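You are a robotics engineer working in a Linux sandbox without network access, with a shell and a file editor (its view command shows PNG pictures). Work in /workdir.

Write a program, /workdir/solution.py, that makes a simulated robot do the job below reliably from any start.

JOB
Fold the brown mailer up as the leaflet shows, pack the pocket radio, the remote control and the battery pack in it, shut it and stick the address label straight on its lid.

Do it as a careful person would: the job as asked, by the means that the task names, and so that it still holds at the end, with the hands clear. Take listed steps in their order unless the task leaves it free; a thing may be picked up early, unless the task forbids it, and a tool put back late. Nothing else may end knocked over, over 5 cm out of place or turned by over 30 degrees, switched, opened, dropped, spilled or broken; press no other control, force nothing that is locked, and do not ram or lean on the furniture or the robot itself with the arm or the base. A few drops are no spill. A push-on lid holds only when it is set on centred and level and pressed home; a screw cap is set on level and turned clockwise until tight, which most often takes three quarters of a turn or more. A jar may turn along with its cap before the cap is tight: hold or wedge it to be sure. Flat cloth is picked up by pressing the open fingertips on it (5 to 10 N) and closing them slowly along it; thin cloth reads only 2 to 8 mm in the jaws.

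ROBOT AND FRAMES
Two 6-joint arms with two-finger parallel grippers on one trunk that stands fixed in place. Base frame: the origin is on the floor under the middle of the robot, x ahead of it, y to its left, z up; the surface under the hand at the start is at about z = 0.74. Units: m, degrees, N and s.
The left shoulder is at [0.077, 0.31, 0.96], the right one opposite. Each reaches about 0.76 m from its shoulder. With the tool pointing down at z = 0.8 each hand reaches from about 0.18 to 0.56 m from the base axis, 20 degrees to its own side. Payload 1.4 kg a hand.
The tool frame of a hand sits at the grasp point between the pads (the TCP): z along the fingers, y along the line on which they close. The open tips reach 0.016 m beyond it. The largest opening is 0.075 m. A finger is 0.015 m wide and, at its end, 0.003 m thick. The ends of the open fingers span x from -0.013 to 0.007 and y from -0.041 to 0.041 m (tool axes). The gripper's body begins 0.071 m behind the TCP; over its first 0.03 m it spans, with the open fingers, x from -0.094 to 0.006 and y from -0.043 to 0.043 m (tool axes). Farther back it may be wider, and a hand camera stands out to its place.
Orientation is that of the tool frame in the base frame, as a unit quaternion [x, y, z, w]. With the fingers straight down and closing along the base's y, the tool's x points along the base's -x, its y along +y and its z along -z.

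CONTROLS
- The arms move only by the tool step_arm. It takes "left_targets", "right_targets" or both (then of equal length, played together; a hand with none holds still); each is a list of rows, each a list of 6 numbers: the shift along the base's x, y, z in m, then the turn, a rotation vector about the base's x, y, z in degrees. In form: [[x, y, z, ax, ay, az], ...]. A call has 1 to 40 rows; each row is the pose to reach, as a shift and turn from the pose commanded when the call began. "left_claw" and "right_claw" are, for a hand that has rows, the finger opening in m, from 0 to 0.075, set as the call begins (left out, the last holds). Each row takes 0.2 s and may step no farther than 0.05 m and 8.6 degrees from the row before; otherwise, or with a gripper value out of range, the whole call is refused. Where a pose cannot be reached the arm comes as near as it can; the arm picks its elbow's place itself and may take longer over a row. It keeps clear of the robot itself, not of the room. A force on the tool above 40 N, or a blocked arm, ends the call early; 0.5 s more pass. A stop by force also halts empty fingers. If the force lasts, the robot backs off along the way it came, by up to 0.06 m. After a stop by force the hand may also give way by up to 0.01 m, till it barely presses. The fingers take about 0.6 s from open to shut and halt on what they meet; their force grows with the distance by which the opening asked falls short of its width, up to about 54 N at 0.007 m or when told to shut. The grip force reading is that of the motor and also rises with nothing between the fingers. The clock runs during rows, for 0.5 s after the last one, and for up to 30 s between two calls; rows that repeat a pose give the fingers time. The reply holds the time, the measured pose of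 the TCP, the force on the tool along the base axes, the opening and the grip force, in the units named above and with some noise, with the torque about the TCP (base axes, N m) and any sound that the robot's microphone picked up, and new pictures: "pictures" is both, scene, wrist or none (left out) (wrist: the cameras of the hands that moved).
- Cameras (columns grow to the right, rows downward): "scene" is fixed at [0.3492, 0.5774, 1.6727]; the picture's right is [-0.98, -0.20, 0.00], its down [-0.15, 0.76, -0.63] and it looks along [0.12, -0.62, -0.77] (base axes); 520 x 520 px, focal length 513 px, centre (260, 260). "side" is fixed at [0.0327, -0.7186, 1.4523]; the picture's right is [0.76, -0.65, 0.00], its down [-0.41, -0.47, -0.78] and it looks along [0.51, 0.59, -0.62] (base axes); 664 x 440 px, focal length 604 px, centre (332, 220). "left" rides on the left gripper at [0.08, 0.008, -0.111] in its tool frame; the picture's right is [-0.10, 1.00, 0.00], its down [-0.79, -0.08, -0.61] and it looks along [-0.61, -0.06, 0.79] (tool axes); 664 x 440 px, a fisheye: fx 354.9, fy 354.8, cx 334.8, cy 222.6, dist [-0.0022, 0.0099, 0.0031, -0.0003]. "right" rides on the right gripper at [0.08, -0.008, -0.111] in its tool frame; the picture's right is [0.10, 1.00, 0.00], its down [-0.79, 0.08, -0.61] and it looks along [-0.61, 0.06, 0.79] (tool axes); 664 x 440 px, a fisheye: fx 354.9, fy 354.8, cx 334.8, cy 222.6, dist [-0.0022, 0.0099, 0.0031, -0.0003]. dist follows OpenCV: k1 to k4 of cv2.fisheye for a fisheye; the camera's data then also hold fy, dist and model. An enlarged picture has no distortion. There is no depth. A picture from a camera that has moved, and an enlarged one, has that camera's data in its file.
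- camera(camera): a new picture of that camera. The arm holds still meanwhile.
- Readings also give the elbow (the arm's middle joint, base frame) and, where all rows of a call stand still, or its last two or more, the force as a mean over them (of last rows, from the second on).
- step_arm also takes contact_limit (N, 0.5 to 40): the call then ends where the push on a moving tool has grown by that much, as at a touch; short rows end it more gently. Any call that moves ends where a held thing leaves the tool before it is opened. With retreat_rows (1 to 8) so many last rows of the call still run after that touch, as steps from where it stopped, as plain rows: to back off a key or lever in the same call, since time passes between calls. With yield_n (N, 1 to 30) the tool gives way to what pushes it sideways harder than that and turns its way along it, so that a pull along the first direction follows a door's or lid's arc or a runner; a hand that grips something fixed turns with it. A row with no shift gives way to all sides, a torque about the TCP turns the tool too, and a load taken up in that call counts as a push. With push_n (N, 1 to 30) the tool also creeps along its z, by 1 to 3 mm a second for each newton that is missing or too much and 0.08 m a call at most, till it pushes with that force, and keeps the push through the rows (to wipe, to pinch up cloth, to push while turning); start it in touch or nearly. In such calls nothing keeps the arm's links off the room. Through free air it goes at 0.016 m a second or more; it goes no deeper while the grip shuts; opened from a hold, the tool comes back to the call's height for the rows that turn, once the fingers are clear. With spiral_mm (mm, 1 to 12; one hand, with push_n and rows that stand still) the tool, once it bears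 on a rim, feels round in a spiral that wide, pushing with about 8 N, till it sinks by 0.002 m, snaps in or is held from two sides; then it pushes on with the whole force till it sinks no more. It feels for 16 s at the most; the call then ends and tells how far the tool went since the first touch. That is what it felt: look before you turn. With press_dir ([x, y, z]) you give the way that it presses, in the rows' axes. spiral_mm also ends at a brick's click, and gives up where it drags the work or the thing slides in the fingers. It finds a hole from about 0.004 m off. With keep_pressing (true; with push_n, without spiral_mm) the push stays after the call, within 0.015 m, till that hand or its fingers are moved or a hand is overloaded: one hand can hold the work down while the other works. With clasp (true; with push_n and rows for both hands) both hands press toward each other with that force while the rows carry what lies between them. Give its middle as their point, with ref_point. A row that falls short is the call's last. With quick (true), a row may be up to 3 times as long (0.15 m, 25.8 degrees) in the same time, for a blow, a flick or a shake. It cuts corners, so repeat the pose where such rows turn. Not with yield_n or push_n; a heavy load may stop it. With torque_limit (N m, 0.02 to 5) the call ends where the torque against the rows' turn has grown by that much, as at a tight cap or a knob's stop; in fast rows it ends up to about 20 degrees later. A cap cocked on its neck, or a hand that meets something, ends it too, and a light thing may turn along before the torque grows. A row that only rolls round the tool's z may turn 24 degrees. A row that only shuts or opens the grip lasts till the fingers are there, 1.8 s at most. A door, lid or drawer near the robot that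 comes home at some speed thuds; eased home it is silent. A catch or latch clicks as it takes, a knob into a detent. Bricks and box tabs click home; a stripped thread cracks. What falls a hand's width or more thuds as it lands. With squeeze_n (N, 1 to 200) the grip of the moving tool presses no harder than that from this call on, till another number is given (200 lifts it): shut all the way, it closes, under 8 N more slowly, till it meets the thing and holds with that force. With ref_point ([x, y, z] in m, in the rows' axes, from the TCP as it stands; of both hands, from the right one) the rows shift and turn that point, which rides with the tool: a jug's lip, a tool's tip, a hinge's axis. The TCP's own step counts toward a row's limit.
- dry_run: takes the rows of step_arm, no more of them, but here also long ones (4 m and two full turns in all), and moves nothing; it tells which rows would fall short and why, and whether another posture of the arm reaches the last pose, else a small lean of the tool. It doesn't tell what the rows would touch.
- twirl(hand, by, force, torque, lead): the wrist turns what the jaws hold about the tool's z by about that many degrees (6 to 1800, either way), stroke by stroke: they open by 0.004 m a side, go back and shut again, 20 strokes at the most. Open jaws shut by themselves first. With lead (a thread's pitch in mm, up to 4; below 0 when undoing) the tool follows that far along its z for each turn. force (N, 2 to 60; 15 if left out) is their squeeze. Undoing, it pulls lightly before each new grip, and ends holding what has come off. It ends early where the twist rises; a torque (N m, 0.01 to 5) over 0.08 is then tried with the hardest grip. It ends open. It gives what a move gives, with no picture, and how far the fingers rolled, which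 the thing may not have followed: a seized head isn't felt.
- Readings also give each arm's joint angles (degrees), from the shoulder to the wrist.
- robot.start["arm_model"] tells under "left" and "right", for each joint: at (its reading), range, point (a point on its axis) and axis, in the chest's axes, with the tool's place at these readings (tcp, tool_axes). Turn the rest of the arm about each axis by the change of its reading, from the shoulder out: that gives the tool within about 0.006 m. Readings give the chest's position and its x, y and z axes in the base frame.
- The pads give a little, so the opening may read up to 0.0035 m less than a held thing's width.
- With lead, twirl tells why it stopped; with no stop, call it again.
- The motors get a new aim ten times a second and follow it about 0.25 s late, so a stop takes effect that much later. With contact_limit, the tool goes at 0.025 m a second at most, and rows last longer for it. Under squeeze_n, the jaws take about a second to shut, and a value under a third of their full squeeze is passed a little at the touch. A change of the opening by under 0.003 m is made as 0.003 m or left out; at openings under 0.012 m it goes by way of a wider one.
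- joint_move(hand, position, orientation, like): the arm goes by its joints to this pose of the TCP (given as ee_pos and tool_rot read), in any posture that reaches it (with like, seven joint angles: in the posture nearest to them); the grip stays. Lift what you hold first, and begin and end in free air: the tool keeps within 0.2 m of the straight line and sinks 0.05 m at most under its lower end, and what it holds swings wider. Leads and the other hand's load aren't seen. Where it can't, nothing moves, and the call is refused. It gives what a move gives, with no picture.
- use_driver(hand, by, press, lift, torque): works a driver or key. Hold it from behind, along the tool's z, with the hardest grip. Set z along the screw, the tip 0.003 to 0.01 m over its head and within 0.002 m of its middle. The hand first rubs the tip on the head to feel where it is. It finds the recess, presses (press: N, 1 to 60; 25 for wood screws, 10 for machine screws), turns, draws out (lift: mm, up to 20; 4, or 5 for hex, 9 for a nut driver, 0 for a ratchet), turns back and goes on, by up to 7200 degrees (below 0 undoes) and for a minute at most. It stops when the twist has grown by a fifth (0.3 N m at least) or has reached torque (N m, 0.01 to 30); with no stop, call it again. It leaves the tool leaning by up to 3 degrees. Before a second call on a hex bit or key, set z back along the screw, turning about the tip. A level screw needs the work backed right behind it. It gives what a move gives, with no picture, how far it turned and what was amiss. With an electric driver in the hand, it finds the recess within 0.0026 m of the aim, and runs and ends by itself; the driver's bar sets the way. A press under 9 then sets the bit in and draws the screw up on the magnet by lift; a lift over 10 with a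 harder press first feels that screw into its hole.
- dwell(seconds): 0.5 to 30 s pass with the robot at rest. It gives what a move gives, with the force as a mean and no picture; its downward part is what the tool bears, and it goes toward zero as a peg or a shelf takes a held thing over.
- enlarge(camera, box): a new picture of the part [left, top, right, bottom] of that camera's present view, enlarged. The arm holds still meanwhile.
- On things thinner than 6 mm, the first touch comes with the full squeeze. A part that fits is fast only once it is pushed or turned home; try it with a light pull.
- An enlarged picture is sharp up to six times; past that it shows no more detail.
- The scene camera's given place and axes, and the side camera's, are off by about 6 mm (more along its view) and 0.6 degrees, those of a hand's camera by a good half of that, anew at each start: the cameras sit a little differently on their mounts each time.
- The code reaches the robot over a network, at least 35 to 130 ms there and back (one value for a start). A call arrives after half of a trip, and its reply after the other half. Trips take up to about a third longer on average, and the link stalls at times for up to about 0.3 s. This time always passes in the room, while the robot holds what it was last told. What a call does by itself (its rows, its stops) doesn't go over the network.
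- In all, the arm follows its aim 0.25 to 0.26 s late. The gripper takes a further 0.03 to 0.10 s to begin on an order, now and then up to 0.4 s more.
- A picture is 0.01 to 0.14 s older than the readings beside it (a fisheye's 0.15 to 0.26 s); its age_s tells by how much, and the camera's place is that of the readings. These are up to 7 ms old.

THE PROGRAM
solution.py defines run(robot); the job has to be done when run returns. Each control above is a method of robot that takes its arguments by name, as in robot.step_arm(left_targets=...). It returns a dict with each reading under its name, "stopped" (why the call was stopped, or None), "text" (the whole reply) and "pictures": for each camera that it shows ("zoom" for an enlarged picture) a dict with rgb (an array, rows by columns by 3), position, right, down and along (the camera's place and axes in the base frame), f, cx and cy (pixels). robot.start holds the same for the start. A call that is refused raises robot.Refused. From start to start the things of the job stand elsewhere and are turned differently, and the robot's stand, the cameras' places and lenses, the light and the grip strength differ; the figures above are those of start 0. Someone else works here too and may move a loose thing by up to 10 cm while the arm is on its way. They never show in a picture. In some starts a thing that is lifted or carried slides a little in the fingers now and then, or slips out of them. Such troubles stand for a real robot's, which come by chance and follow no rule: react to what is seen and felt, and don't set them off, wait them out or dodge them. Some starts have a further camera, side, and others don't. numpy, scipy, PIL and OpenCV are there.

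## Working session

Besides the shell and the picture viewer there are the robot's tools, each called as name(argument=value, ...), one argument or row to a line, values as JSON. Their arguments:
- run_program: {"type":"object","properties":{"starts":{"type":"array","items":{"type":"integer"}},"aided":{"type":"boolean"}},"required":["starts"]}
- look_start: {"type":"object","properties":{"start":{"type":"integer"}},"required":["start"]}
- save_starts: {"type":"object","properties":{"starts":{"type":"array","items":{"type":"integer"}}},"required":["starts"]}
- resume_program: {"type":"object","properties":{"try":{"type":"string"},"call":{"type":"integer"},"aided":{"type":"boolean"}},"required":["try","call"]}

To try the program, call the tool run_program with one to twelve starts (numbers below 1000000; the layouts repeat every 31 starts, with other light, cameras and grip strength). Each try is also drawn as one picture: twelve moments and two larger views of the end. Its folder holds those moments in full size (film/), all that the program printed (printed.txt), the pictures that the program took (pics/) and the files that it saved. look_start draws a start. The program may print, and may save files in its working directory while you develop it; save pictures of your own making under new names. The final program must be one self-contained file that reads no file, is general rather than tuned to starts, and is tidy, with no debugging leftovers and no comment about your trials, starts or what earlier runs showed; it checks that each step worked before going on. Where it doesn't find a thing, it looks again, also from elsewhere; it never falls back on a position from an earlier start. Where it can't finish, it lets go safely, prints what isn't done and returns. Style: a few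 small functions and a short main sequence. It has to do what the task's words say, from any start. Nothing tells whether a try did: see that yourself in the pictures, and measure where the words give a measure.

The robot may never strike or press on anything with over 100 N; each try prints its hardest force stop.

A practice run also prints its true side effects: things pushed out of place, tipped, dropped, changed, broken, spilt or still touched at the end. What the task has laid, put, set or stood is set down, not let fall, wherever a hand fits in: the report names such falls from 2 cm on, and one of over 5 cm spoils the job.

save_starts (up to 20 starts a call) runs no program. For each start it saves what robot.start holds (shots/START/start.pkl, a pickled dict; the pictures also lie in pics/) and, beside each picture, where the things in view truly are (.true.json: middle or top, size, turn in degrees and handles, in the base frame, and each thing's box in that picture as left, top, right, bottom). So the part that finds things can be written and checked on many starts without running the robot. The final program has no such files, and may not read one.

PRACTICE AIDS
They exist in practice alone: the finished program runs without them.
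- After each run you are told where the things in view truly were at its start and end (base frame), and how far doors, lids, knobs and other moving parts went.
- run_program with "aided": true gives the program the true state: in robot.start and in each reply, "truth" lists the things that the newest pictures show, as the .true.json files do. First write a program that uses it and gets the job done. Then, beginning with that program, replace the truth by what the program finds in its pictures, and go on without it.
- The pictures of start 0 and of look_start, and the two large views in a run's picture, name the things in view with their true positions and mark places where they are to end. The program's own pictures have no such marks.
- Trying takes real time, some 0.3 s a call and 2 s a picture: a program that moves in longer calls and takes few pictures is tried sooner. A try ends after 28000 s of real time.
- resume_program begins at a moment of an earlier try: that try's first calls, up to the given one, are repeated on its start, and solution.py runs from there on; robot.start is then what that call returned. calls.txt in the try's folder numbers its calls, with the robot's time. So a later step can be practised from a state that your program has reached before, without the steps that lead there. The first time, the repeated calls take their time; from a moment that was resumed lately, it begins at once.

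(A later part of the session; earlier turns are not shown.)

View /workdir/v/a.png

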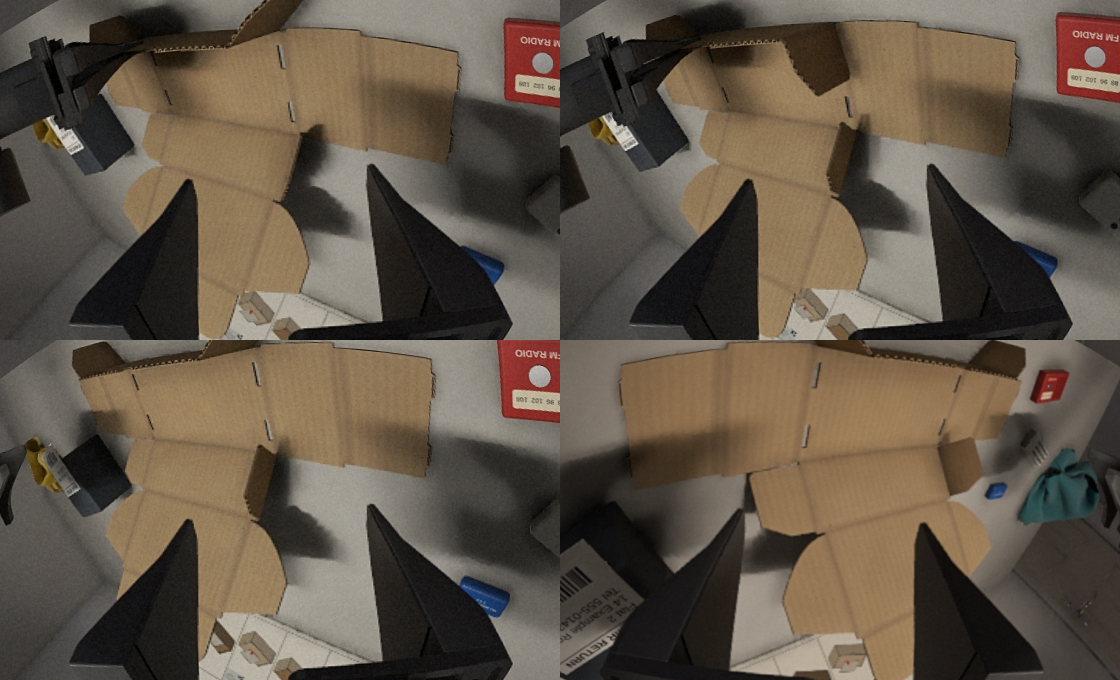

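```bash
cd /workdir; ls; wc -l src/*.py dv/*.py; cat src/p1_arms.py
```

```text
O.pkl
b
cal.py
cal2.py
coll.py
dev.py
dr
dry.py
dv
edges.pkl
exp
force.py
geo.py
lay.py
lg
mk
mont.py
pics
rect.py
runs
shots
smoke.py
solution.py
src
start0
summ.py
t.py
top.py
v
  308 src/p1_arms.py
  294 src/p2_eyes.py
   94 src/p3_survey.py
  157 src/p4_job.py
  243 src/p5_walls.py
  250 src/p6_sides.py
   41 src/p9_main.py
    1 dv/all.py
   89 dv/base.py
   15 dv/cal.py
    4 dv/w.py
 1496 total
"""Fold a mailer, pack three things in it, shut it and stick the label on.

Lengths are in mm, angles in degrees, forces in N. The mailer's own frame has
X to the robot's right, Y toward the lid and its origin under the middle of the base.
"""
from collections import namedtuple
from contextlib import suppress
from functools import partial
from itertools import product

import cv2
import numpy as np
from scipy.spatial import ConvexHull
from scipy.spatial.transform import Rotation

TABLE = 740.0
X, Y, Z = np.eye(3)


class Trouble(Exception):
    """A move or a step did not go as planned."""


# ---------------------------------------------------------------- geometry

def sin(a):
    return np.sin(np.radians(a))


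def cos(a):
    return np.cos(np.radians(a))


def vec(*v):
    return np.array(v, float)


def rot(v):
    return Rotation.from_rotvec(v, degrees=True).as_matrix()


def turn_of(R):
    return Rotation.from_matrix(R).as_rotvec(degrees=True)


def spin(axis, a):
    """Rotation by a about the coordinate axis 0, 1 or 2."""
    R, i, j = np.eye(3), (axis + 1) % 3, (axis + 2) % 3
    R[i, i] = R[j, j] = cos(a)
    R[j, i], R[i, j] = sin(a), -sin(a)
    return R


def axes(z, y):
    """Tool axes with the fingers along z, closing as nearly along y as they can."""
    z = z / np.linalg.norm(z)
    x = np.cross(y, z)
    x /= np.linalg.norm(x)
    return np.c_[x, np.cross(z, x), z]


def closing_x(side, lean=0, pitch=0):
    """Fingers close along X, camera toward the robot; the hand leans out to its side."""
    return spin(1, side * lean) @ axes(-Z, -X) @ spin(1, pitch)


def closing_y(side, roll=0, pitch=0):
    """Fingers close along Y, camera toward the side; the hand rolls back to the robot."""
    return spin(0, roll) @ axes(-Z, -side * Y) @ spin(1, pitch)


def pointing(side, slant, bearing, y):
    """Fingers slanting toward a bearing: 0 is inward from that side, 90 is along Y."""
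    return axes(vec(-side * sin(slant) * cos(bearing), sin(slant) * sin(bearing), -cos(slant)), y)


class Aim(namedtuple("Aim", "tip axes load")):
    """Place of the fingertips' middle, the tool's axes, and the force and torque to exert."""

    def slack(self):
        return self._replace(load=np.zeros(6))

    def shifted(self, by):
        return Aim(self.tip + by, self.axes, np.zeros(6))


class Place:
    """A frame that lies level, at a point of the base frame."""

    def __init__(self, x, y, yaw, z=TABLE):
        self.pose, self.origin, self.axes = vec(x, y, yaw), vec(x, y, z), spin(2, yaw)

    def base(self, points):
        return np.asarray(points) @ self.axes.T + self.origin

    def local(self, points):
        return (np.asarray(points) - self.origin) @ self.axes

    def aim(self, point, tool, force=(0, 0, 0), torque=(0, 0, 0), at=(0, 0, 0)):
        """Aim that puts the tool's point `at` on `point` and exerts the load there."""
        R, force = self.axes @ tool, self.axes @ force
        lever = R @ at
        torque = self.axes @ torque + np.cross(lever, force) / 1e3
        return Aim(self.base(point) - lever, R, np.r_[force, torque])


# ---------------------------------------------------------------- arms

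JOINT_RANGE = np.array([[-148, 173], [-88, 118], [2, 175], [-88, 88], [2, 178], [-118, 118]])
STIFFNESS = vec(80, 80, 80, 20, 12, 10)           # N m / rad
FRICTION = vec(.41, .6, .48, .35, .4, .3)         # how far a link trails its command
PLAY = vec(.19, 0, 0, 0, 0, 0)                    # the part of that which the readings miss
SAG = vec(0, .2, .15, 2.85, 0, 0)                 # unread bending under the arm's weight
UPPER, FORE, WRIST, CRANK = 264.0, 252.2, 73.9, 13.76
HAND = vec(44.4, 0, 182.2)                        # from the wrist to the fingertips
TIP = vec(0, 0, 16)                               # from the TCP to the fingertips


def weight(q):
    """Relative load of gravity on each joint."""
    wrist = sin(q[1] + q[2] + q[3]) * (.07 + .1 * sin(q[4]))
    elbow = wrist + .45 * sin(q[1] + q[2] - CRANK)
    return vec(0, elbow + .75 * sin(q[1]), elbow, wrist, 0, 0)


class Arm:
    """One arm: its kinematics, its calibration and what it was last told."""

    def __init__(self, name, start):
        self.name, self.side = name, 1 if name == "right" else -1
        self.shoulder = vec(60, -300 * self.side, 960)
        self.offset, self.shift, self.sag = np.zeros(6), np.zeros(3), SAG
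        self.mounting, self.lead = np.zeros(6), np.zeros(6)
        self.take(start)
        self.forget()

    def take(self, reply):
        R = Rotation.from_quat(reply[self.name + "_tool_rot"]).as_matrix()
        self.read = np.array(reply[self.name + "_ee_pos"]) * 1e3 + R @ TIP, R
        self.q = self.inverse(*self.read) - PLAY * self.lead / FRICTION
        self.opening = reply[self.name + "_opening"] * 1e3
        self.strain = np.linalg.norm(reply[self.name + "_ft_force"])

    def forget(self):
        """Start afresh from the pose that is read."""
        self.told, self.lead = self.read, np.zeros(6)
        self.aim = Aim(*self.pose(), np.zeros(6))

    def links(self, q):
        """Origins and axes of the shoulder, elbow, forearm's end, wrist and fingertips."""
        R = spin(2, self.side * q[0])
        chain = [(self.shoulder + 20 * R[:, 0], R)]
        for angle, length in ((q[1], UPPER), (q[2] - CRANK, FORE), (q[3] + CRANK, WRIST)):
            R = R @ spin(1, angle)
            chain.append((chain[-1][0] + length * R[:, 2], R))
        R = R @ spin(0, self.side * (q[4] - 90)) @ spin(2, self.side * q[5])
        return chain + [(chain[-1][0] + R @ HAND, R)]

    def inverse(self, tip, R):
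        """Joint angles for a pose; not numbers where the arm is too short."""
        w, z = tip - R @ HAND - self.shoulder, R[:, 2]
        azimuth = np.degrees(np.arctan2(w[1], w[0]))
        out, across = spin(2, azimuth).T[:2]
        pitch = np.degrees(np.arctan2(z @ out, z[2])) % 360
        a, c = w @ out - 20 - WRIST * sin(pitch), w[2] - WRIST * cos(pitch)
        k = (a * a + c * c - UPPER ** 2 - FORE ** 2) / (2 * UPPER * FORE)
        if abs(k) > 1:
            return np.full(6, np.nan)
        bend = np.degrees(np.arccos(k))
        lift = np.degrees(np.arctan2(a, c) - np.arctan2(FORE * sin(bend), UPPER + FORE * k))
        y = np.cross(sin(pitch) * Z - cos(pitch) * out, z)
        roll = np.degrees(np.arctan2(R[:, 1] @ np.cross(z, y), R[:, 1] @ y))
        swing = 90 - self.side * np.degrees(np.arcsin(z @ across))
        return vec(self.side * azimuth, lift, bend + CRANK, pitch - lift - bend - CRANK, swing, self.side * roll)

    def bent(self, q):
        return q + self.offset + self.sag * weight(q)

    def pose(self, q=None):
        """True pose of the fingertips at these readings."""
        tip, R = self.links(self.bent(self.q if q is None else q))[-1]
        return tip + self.shift, R

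    def point(self, at=(0, 0, 0)):
        tip, R = self.pose()
        return tip + R @ at

    def joints(self, aim):
        """Readings at which the fingertips are truly at the aim."""
        q = self.inverse(aim.tip - self.shift, aim.axes) - self.offset
        return q - self.sag * weight(q)

    def margin(self, *aims):
        """How far the joints stay from their limits, and the elbow from straight."""
        q = np.array([self.joints(aim) for aim in aims])
        room = np.min([q - JOINT_RANGE[:, 0], JOINT_RANGE[:, 1] - q, np.tile(q[:, 2:3] - 20, 6)])
        return -99 if np.isnan(room) else room

    def jacobian(self, q):
        """Motion of the fingertips (m, rad) per radian of each joint."""
        shoulder, elbow, forearm, wrist, (tip, R) = self.links(q)
        hinge = shoulder[1][:, 1]
        lines = ((self.shoulder, self.side * Z), (shoulder[0], hinge), (elbow[0], hinge), (forearm[0], hinge),
                 (wrist[0], self.side * wrist[1][:, 0]), (wrist[0], self.side * R[:, 2]))
        return np.array([np.r_[np.cross(axis, tip - point) / 1e3, axis] for point, axis in lines]).T

    def force(self):
        """Force that the fingertips exert, from how far the soft joints give."""
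        give = np.radians(self.inverse(*self.told) - self.q - .7 * self.lead)
        scale = 1 / (FRICTION * STIFFNESS)
        return np.linalg.lstsq(self.jacobian(self.q)[:3].T * scale[:, None], STIFFNESS * give * scale, rcond=None)[0]

    def command(self, aim):
        """Pose to tell the arm so that, for all its friction and give, it meets the aim."""
        if self.margin(aim) < .5:
            raise Trouble(f"the {self.name} arm can't reach {aim.tip.round()}")
        q = self.joints(aim)
        self.lead = np.clip(self.lead + 3 * (q - self.joints(self.aim)), -FRICTION, FRICTION)
        self.aim = aim
        return self.links(q + self.lead + np.degrees(self.jacobian(q).T @ aim.load / STIFFNESS))[-1]


def row_count(a, b, step, turn):
    sizes = (np.linalg.norm(b.tip - a.tip) / step, np.linalg.norm(turn_of(b.axes @ a.axes.T)) / turn,
             np.linalg.norm(b.load - a.load) / 5, 1)
    return int(np.ceil(max(sizes) - 1e-6))


def blend(a, b, t):
    return Aim(a.tip + t * (b.tip - a.tip), rot(t * turn_of(b.axes @ a.axes.T)) @ a.axes,
               a.load + t * (b.load - a.load))


def row(start, pose):
    """A row of step_arm: the TCP's shift and turn from one pose of the fingertips to another."""
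    shift = pose[0] - pose[1] @ TIP - start[0] + start[1] @ TIP
    return [*map(float, shift / 1e3), *map(float, turn_of(pose[1] @ start[1].T))]


class Robot:
    """Both arms, moved together along lists of aims."""

    def __init__(self, link):
        self.link, self.clicks = link, 0
        self.left, self.right = self.arms = Arm("left", link.start), Arm("right", link.start)

    def other(self, arm):
        return self.left if arm is self.right else self.right

    def move(self, paths, claw=None, squeeze=None, step=36, turn=7, rest=0):
        """Run each arm through its aims, in step; claw is an opening, or one for each arm."""
        rows = {arm: [] for arm in paths}
        for i in range(max(map(len, paths.values()))):
            legs = {arm: (rows[arm][-1] if rows[arm] else arm.aim, path[min(i, len(path) - 1)])
                    for arm, path in paths.items()}
            n = max(row_count(*leg, step, turn) for leg in legs.values())
            for arm, leg in legs.items():
                rows[arm] += [blend(*leg, k / n) for k in range(1, n + 1)]
        claws = claw if isinstance(claw, dict) else {} if claw is None else dict.fromkeys(paths, claw)
        options = {arm.name + "_claw": float(np.clip(width, 0, 75)) / 1e3 for arm, width in claws.items()}
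        if squeeze:
            options["squeeze_n"] = squeeze
        rows = {arm: path + path[-1:] * rest for arm, path in rows.items()}
        for first in range(0, max(map(len, rows.values())), 40):
            self.play({arm: path[first:first + 40] for arm, path in rows.items()}, options)

    def play(self, rows, options):
        before = {arm: (arm.aim, arm.lead) for arm in rows}
        try:
            poses = {arm: [arm.command(aim) for aim in path] for arm, path in rows.items()}
            targets = {arm.name + "_targets": [row(arm.told, pose) for pose in poses[arm]] for arm in rows}
            reply = self.link.step_arm(**targets, **options)
        except (Trouble, self.link.Refused) as error:
            for arm in rows:
                arm.aim, arm.lead = before[arm]
            raise Trouble(str(error)) from None
        self.clicks += str(reply.get("heard")).count("click")
        for arm in self.arms:
            arm.take(reply)
        short = [f"{key}: {reply[key]}" for key in reply if "out of reach" in key]
        for arm in rows:
            arm.told = poses[arm][-1]
            if reply["stopped"] or short:
                arm.forget()
        if reply["stopped"] or short:
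            raise Trouble(reply["stopped"] or short[0])

    def go(self, arm, *aims, **options):
        self.move({arm: list(aims) or [arm.aim]}, **options)

    def both(self, path, **options):
        self.move({arm: path(arm) for arm in self.arms}, **options)

    def travel(self, goals, **options):
        """Swing arms through free air by their joints, which keeps every pose in reach; trim any drift."""
        paths = {}
        for arm, goal in goals.items():
            if arm.margin(goal) < .5:
                raise Trouble(f"the {arm.name} arm can't reach {goal.tip.round()}")
        count = max(row_count(arm.aim.slack(), goal, 34, 6.5) for arm, goal in goals.items())
        for arm, goal in goals.items():
            between = np.linspace(arm.joints(arm.aim), arm.joints(goal), count + 1)[1:-1]
            paths[arm] = [Aim(*arm.pose(q), np.zeros(6)) for q in between] + [goal]
        self.move(paths, **{"step": 40, "turn": 7.5, **options})
        for arm, goal in goals.items():
            error = arm.point() - goal.tip
            if np.linalg.norm(error) > 3.5:
                arm.told = arm.told[0] + error / 2, arm.told[1]
```

```bash
cd /workdir; cat src/p6_sides.py; cat src/p9_main.py
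```

```text
# ---------------------------------------------------------------- ears and side walls

def beside(job, arm, x, z, lean, opening=0, force=(0, 0), y=-15, pitch=-28):
    """Aim for a hand's inner finger at its side wall; x and the force count outward and up."""
    s = arm.side
    return job.box.aim((s * x, y, z), closing_x(s, lean, pitch), (s * force[0], 0, force[1]), at=(0, s * opening / 2, 0))


def back_axes(angle):
    """Directions up the back wall and out of its inner face."""
    return vec(0, cos(angle), sin(angle)), vec(0, -sin(angle), cos(angle))


def grab_front(job, arm):
    """Take the upright front wall between the fingers."""
    angle = job.fold["front"]

    def aim(radius):
        return job.box.aim(FRONT + arm.side * 55 * X + radius * ray(angle), closing_y(arm.side, 90 - angle, -26))

    job.travel({arm: aim(120)}, claw=35)
    job.go(arm, aim(33), step=20)
    job.go(arm, claw=0, squeeze=200, rest=3)
    if arm.opening < 1:
        raise Trouble("the fingers missed the front wall")
    return Pinch(job, arm, -26)


def side_place(job, arm):
    """Where the mailer gives a hand room to work at its side."""
    x, now = max(395, job.edge + 75), job.box.pose
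    if arm is job.left:
        return x, roomy_y(job, x, -90, -70), -90
    things = neighbours(job)[:, :2]

    def merit(pose):
        job.mailer.put(*pose)
        aims = [beside(job, arm, *point, 50, y=-25) for point in ((270, 55), (250, 27), (215, 20))]
        room = headroom(job, arm, aims + [ear_aim(job, arm, 0, 20, shift=30 * X + 15 * Z)])
        card = job.mailer.posed(job.fold)[0]
        gap = np.linalg.norm(card[card[:, 2] < TABLE + 25, None, :2] - things, axis=2).min()
        return min(room, 15) + min(gap, 15) / 2 - abs(pose[1]) / 25 - abs(pose[2] + 90) / 5 - (pose[0] - x) / 10

    best = max(product((x, x + 20), range(-20, 141, 16), (-98, -90)), key=merit)
    job.mailer.put(*now)
    return best


def ear_aim(job, arm, angle, gap=6, push=0, shift=0):
    """Aim for the shut fingers behind a back ear that is folded by that angle."""
    out, (up, inward) = arm.side * X, back_axes(job.fold["back"])
    along, ahead = out * cos(angle) + inward * sin(angle), inward * cos(angle) - out * sin(angle)
    bearing = np.interp(angle, (0, 40, 80, 110, 140), (5, 15, 45, 62, 72))
    return job.box.aim(BACK + 95 * out + 30 * up + 37 * along - gap * ahead + shift,
                       pointing(arm.side, np.interp(angle, (80, 140), (55, 42)), bearing, -X), push * ahead)


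def fold_back_ear(job, arm, top):
    """Sweep a back ear round, well past square."""
    name, out, aim = arm.name + " back ear", arm.side * X, partial(ear_aim, job, arm)
    start = max(0, job.fold[name] - 10)
    job.travel({arm: aim(start, 20, shift=55 * out + 85 * Z)}, claw=0)
    job.go(arm, aim(start, 20, shift=30 * out + 15 * Z), aim(start, 20), step=20)
    job.go(arm, *[aim(angle, 6, 2.5) for angle in np.arange(start, 81, 10)],
           *[aim(angle, 4, 4) for angle in np.linspace(90, top, 6)], step=12, rest=10)
    job.go(arm, *map(aim, np.linspace(top, 65, 6)), aim(60, 20, shift=10 * out + 45 * Z), step=12)


def fold_front_ear(job, arm, top):
    """The same for a front ear, with the front wall held just short of upright."""
    name, out = arm.name + " front ear", arm.side * X
    start = job.fold[name]

    def aim(angle, height=34, push=0):
        across, inward = 30 * cos(angle) + 13 * sin(angle), 30 * sin(angle) - 9 * cos(angle)
        return job.box.aim(FRONT + (95 + across) * out + height * ray(83) + inward * ray(173), closing_y(arm.side, 7, -35),
                           push * (ray(173) * cos(angle) - out * sin(angle)))

    job.travel({arm: aim(start - 30, 110)}, claw=0)
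    job.go(arm, aim(start - 30), step=20)
    job.go(arm, *[aim(angle, push=2) for angle in np.linspace(start - 15, top, 12)], step=12, rest=4)
    job.go(arm, *map(aim, np.linspace(top, 65, 6)), aim(60, 110), step=12)


def raise_outer(job, arm, pinch):
    """Lift the mailer by its front wall, slip the fingers under the side panel and bend that up."""
    def aim(*where, **more):
        return beside(job, arm, *where, **more)

    held = pinch.aim(83, 8)
    job.travel({arm: aim(275, 120, 30)}, claw=0)
    job.move({pinch.arm: [held.slack(), held.shifted(50 * Z)], arm: [arm.aim, aim(270, 55, 50, y=-25)]})
    job.go(arm, aim(250, 27, 50, y=-25), aim(215, 20, 50, y=-25), step=15)
    job.move({pinch.arm: [held.slack(), held], arm: [aim(213, 32, 50, y=-20), aim(205, 55, 50)]}, step=10)
    job.go(arm, aim(182, 85, 50), aim(140, 92, 50, force=(-1.5, 0)), aim(100, 85, 50, force=(-2, 0)), step=15, rest=12)
    job.go(arm, aim(140, 90, 50), aim(190, 70, 50), aim(235, 110, 45), aim(220, 170, 35), step=20)
    job.expect(arm.name + " outer", 40, 15)
    job.expect(arm.name + " top", 3, 5)


def fold_side(job, arm):
    """Fold one side's ears in and its outer wall up, while the other hand holds the front wall."""
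    pinch = grab_front(job, job.other(arm))
    pinch.slide(*side_place(job, arm), 83)
    for part, fold, top in ("front ear", fold_front_ear, 158), ("back ear", fold_back_ear, 146):
        name = f"{arm.name} {part}"
        for more in 0, 6, 10:
            before = job.fold[name]
            if before < 74:
                fold(job, arm, top + more)
                job.expect(name, 80, 0)
                job.step_back(arm, claw=75)
                pinch.steady(83)
                job.expect(name, job.ear_angle(name) or before, 0)
        if job.fold[name] < 66:
            raise Trouble(f"the {name} would not fold")
    name = arm.name + " outer"
    if job.fold[name] < 28:
        raise_outer(job, arm, pinch)
    pinch.release()
    job.review(or_else={name: 0})
    if job.fold[name] < 28:
        raise Trouble(f"the {name} wall would not come up")


def roll_inner(job, arm, steady):
    """Stand the outer wall up and roll the inner wall over it, until both lie between the fingers."""
    def aim(*where, **more):
        return beside(job, arm, *where, **more)

    def over(bend, push=2):
        x, z = min(89, 92 - 45 * sin(bend)), 70 + 45 * cos(bend) + np.interp(bend, (100, 150, 180), (0, 6, 8))
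        lean = np.interp(bend, (50, 90, 120, 150, 180), (50, 35, 22, 10, 0))
        return aim(x, z, lean, min(70, (100 - x) / cos(lean)), (-push * cos(bend), -push * sin(bend) - 1))

    job.travel({arm: aim(235, 165, 35)}, claw=0)
    if job.fold[arm.name + " top"] + job.fold[arm.name + " inner"] < 45:
        job.go(arm, aim(250, 100, 45), aim(240, 55, 50), aim(195, 50, 50), aim(180, 85, 50))
        job.go(arm, aim(140, 95, 50, force=(-1.5, 0)), aim(102, 105, 50, force=(-2, 0)), step=12)
    else:
        job.go(arm, aim(175, 108, 50, 70), claw=70)
    job.move({arm: [aim(102, 105, 50, 70, (-2, 0))], job.other(arm): [steady]}, claw={arm: 70}, step=12, rest=1)
    job.go(arm, aim(80, 104, 50, 70, (-2, 0)), over(55), step=12)
    job.go(arm, over(70), over(85), over(100), claw=60, step=12)
    for bends in (110, 120, 130), (140, 150, 160), (170, 180, 180):
        job.go(arm, *[over(bend, 0) for bend in bends], claw=0, squeeze=20, step=6, rest=2)


def seat_tabs(job, arm):
    """Squeeze the double wall and shear its inner layer down until the tabs click into their slots."""
    def shear(*stages, **options):
        for lean, push in stages:
            job.go(arm, beside(job, arm, 95 - .6 * lean, 31, lean, force=(0, -push)), rest=2, **options)

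    clicks = job.clicks
    for _ in range(3):
        shear((2, 0), (2, 0), claw=0, squeeze=200)
        if arm.opening > 12:
            shear((5, 0), (8, 0))
        shear((0, 0), claw=0, squeeze=20)
        shear((0, 8), (-4, 12), (-8, 12), (-12, 12), (-12, 18))
        shear((-6, 0), (3, 0), claw=24)
        if job.clicks > clicks:
            break
    shear((3, 0), claw=0, squeeze=200)
    shear((-2, 12), (-6, 15), (-10, 15))
    shear((-2, 0), claw=30)
    job.go(arm, beside(job, arm, 95, 120, 0))


def hold_back_ear(job, arm):
    """Draw the back wall upright by its folded ear; returns the aim that holds it firmly there."""
    start = job.fold["back"]

    def aim(wall, push=0, back=0, x=97):
        (up, inward), tool = back_axes(wall), closing_x(1, 0, 39 - wall)
        return job.box.aim(BACK + arm.side * x * X + 42 * up + 24 * inward - back * tool[:, 2], tool, (0, 0, -push))

    pinch = grab_front(job, job.other(arm))
    pinch.slide(max(400, job.fold["x"]), np.clip(job.fold["y"], -20, 50), -90, 85)
    job.travel({arm: aim(start, back=130, x=104)}, claw=35)
    job.go(arm, aim(start, back=50, x=104), aim(start, x=104), step=20)
    job.go(arm, aim(start, x=100), claw=0, squeeze=200, rest=3)
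    if arm.opening < 1:
        raise Trouble("the fingers missed the back ear")
    job.go(arm, *[aim(wall, 14 * share) for wall, share in np.linspace((start, 0), (82, 1), 8)[1:]], rest=2)
    job.expect("back", 82, 6)
    pinch.release()
    job.step_back(pinch.arm, claw=75)
    job.look(pinch.arm)
    return aim(96, 18, x=96)


def hold_side(job, arm, place):
    """Take a finished side wall between the fingers, slide the mailer to a place and bear down."""
    def aim(z, push=0):
        return beside(job, arm, 95, z, 0, force=(0, -push), y=-5, pitch=-45)

    job.travel({arm: aim(125)}, claw=35)
    job.go(arm, aim(35), step=20)
    job.go(arm, claw=0, squeeze=200, rest=3)
    if not 5 < arm.opening < 14:
        raise Trouble("the fingers missed the side wall")
    job.mailer.put(*place)
    job.go(arm, aim(35), step=15, turn=4)
    job.go(arm, aim(35, 12), rest=1)
    return arm.aim


def lock_side(job, arm):
    """Roll one inner wall over and lock it, while the other hand keeps the front and back walls up."""
    other, names = job.other(arm), [f"{arm.name} {part}" for part in ("outer", "top", "inner")]
    if job.fold[names[0]] > 80:
        return
    second = job.fold[other.name + " outer"] > 80
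    steady = hold_side(job, other, side_place(job, arm)) if second else hold_back_ear(job, other)
    if second:
        job.step_back(arm, claw=75)
        job.look(arm)
    roll_inner(job, arm, steady)
    for name in names:
        job.expect(name, 90, 8)
    for name in "front", "back":
        job.expect(name, 88, 4)
    seat_tabs(job, arm)
    job.go(other, other.aim.slack(), claw=25, rest=2)
    job.go(other, beside(job, other, 96, 75, 0, y=10, pitch=-40), beside(job, other, 96, 125, 0, y=0, pitch=-35))
    job.review(or_else=dict.fromkeys(names, 45) | {"back": 88 if second else 50})
    if job.fold[names[0]] < 80:
        raise Trouble(f"the {arm.name} side wall did not lock")
    for name in *names, arm.name + " front ear", arm.name + " back ear":
        job.expect(name, 90, 0)


def fold_left(job):
    fold_side(job, job.left)


def fold_right(job):
    fold_side(job, job.right)


def lock_left(job):
    lock_side(job, job.left)


def lock_right(job):
    lock_side(job, job.right)


# ---------------------------------------------------------------- the main sequence

def withdraw(job):
    """Open both hands a little and draw them back and up, clear of the mailer."""
    for arm in job.arms:
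        for back, up in (0, 0), (25, 10), (20, 0), (0, 45), (0, 45), (0, 45):
            with suppress(Trouble):
                if arm.aim.tip[2] < TABLE + 145:
                    job.go(arm, arm.aim.shifted(up * Z - back * arm.aim.axes[:, 2]),
                           claw=None if back or up else arm.opening + 20, step=15, rest=1)


def attempt(job, step):
    """Do a step; after trouble let go, look afresh and go on with what is left of it."""
    for tries_left in 3, 2, 1, 0:
        try:
            if tries_left < 3 and job.edge:
                job.loose = {name: 25 for name in job.loose}
                job.review()
            return step(job)
        except Trouble as trouble:
            print(f"{step.__name__}: {trouble}")
            withdraw(job)
            if not tries_left:
                raise


STEPS = [survey, raise_walls, fold_left, fold_right, lock_left, lock_right]


def run(robot):
    job = Job(robot)
    for done, step in enumerate(STEPS):
        try:
            attempt(job, step)
        except Trouble:
            print("not done:", ", ".join(step.__name__ for step in STEPS[done:]))
            return
    print("the mailer is folded, packed, shut and labelled")
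```

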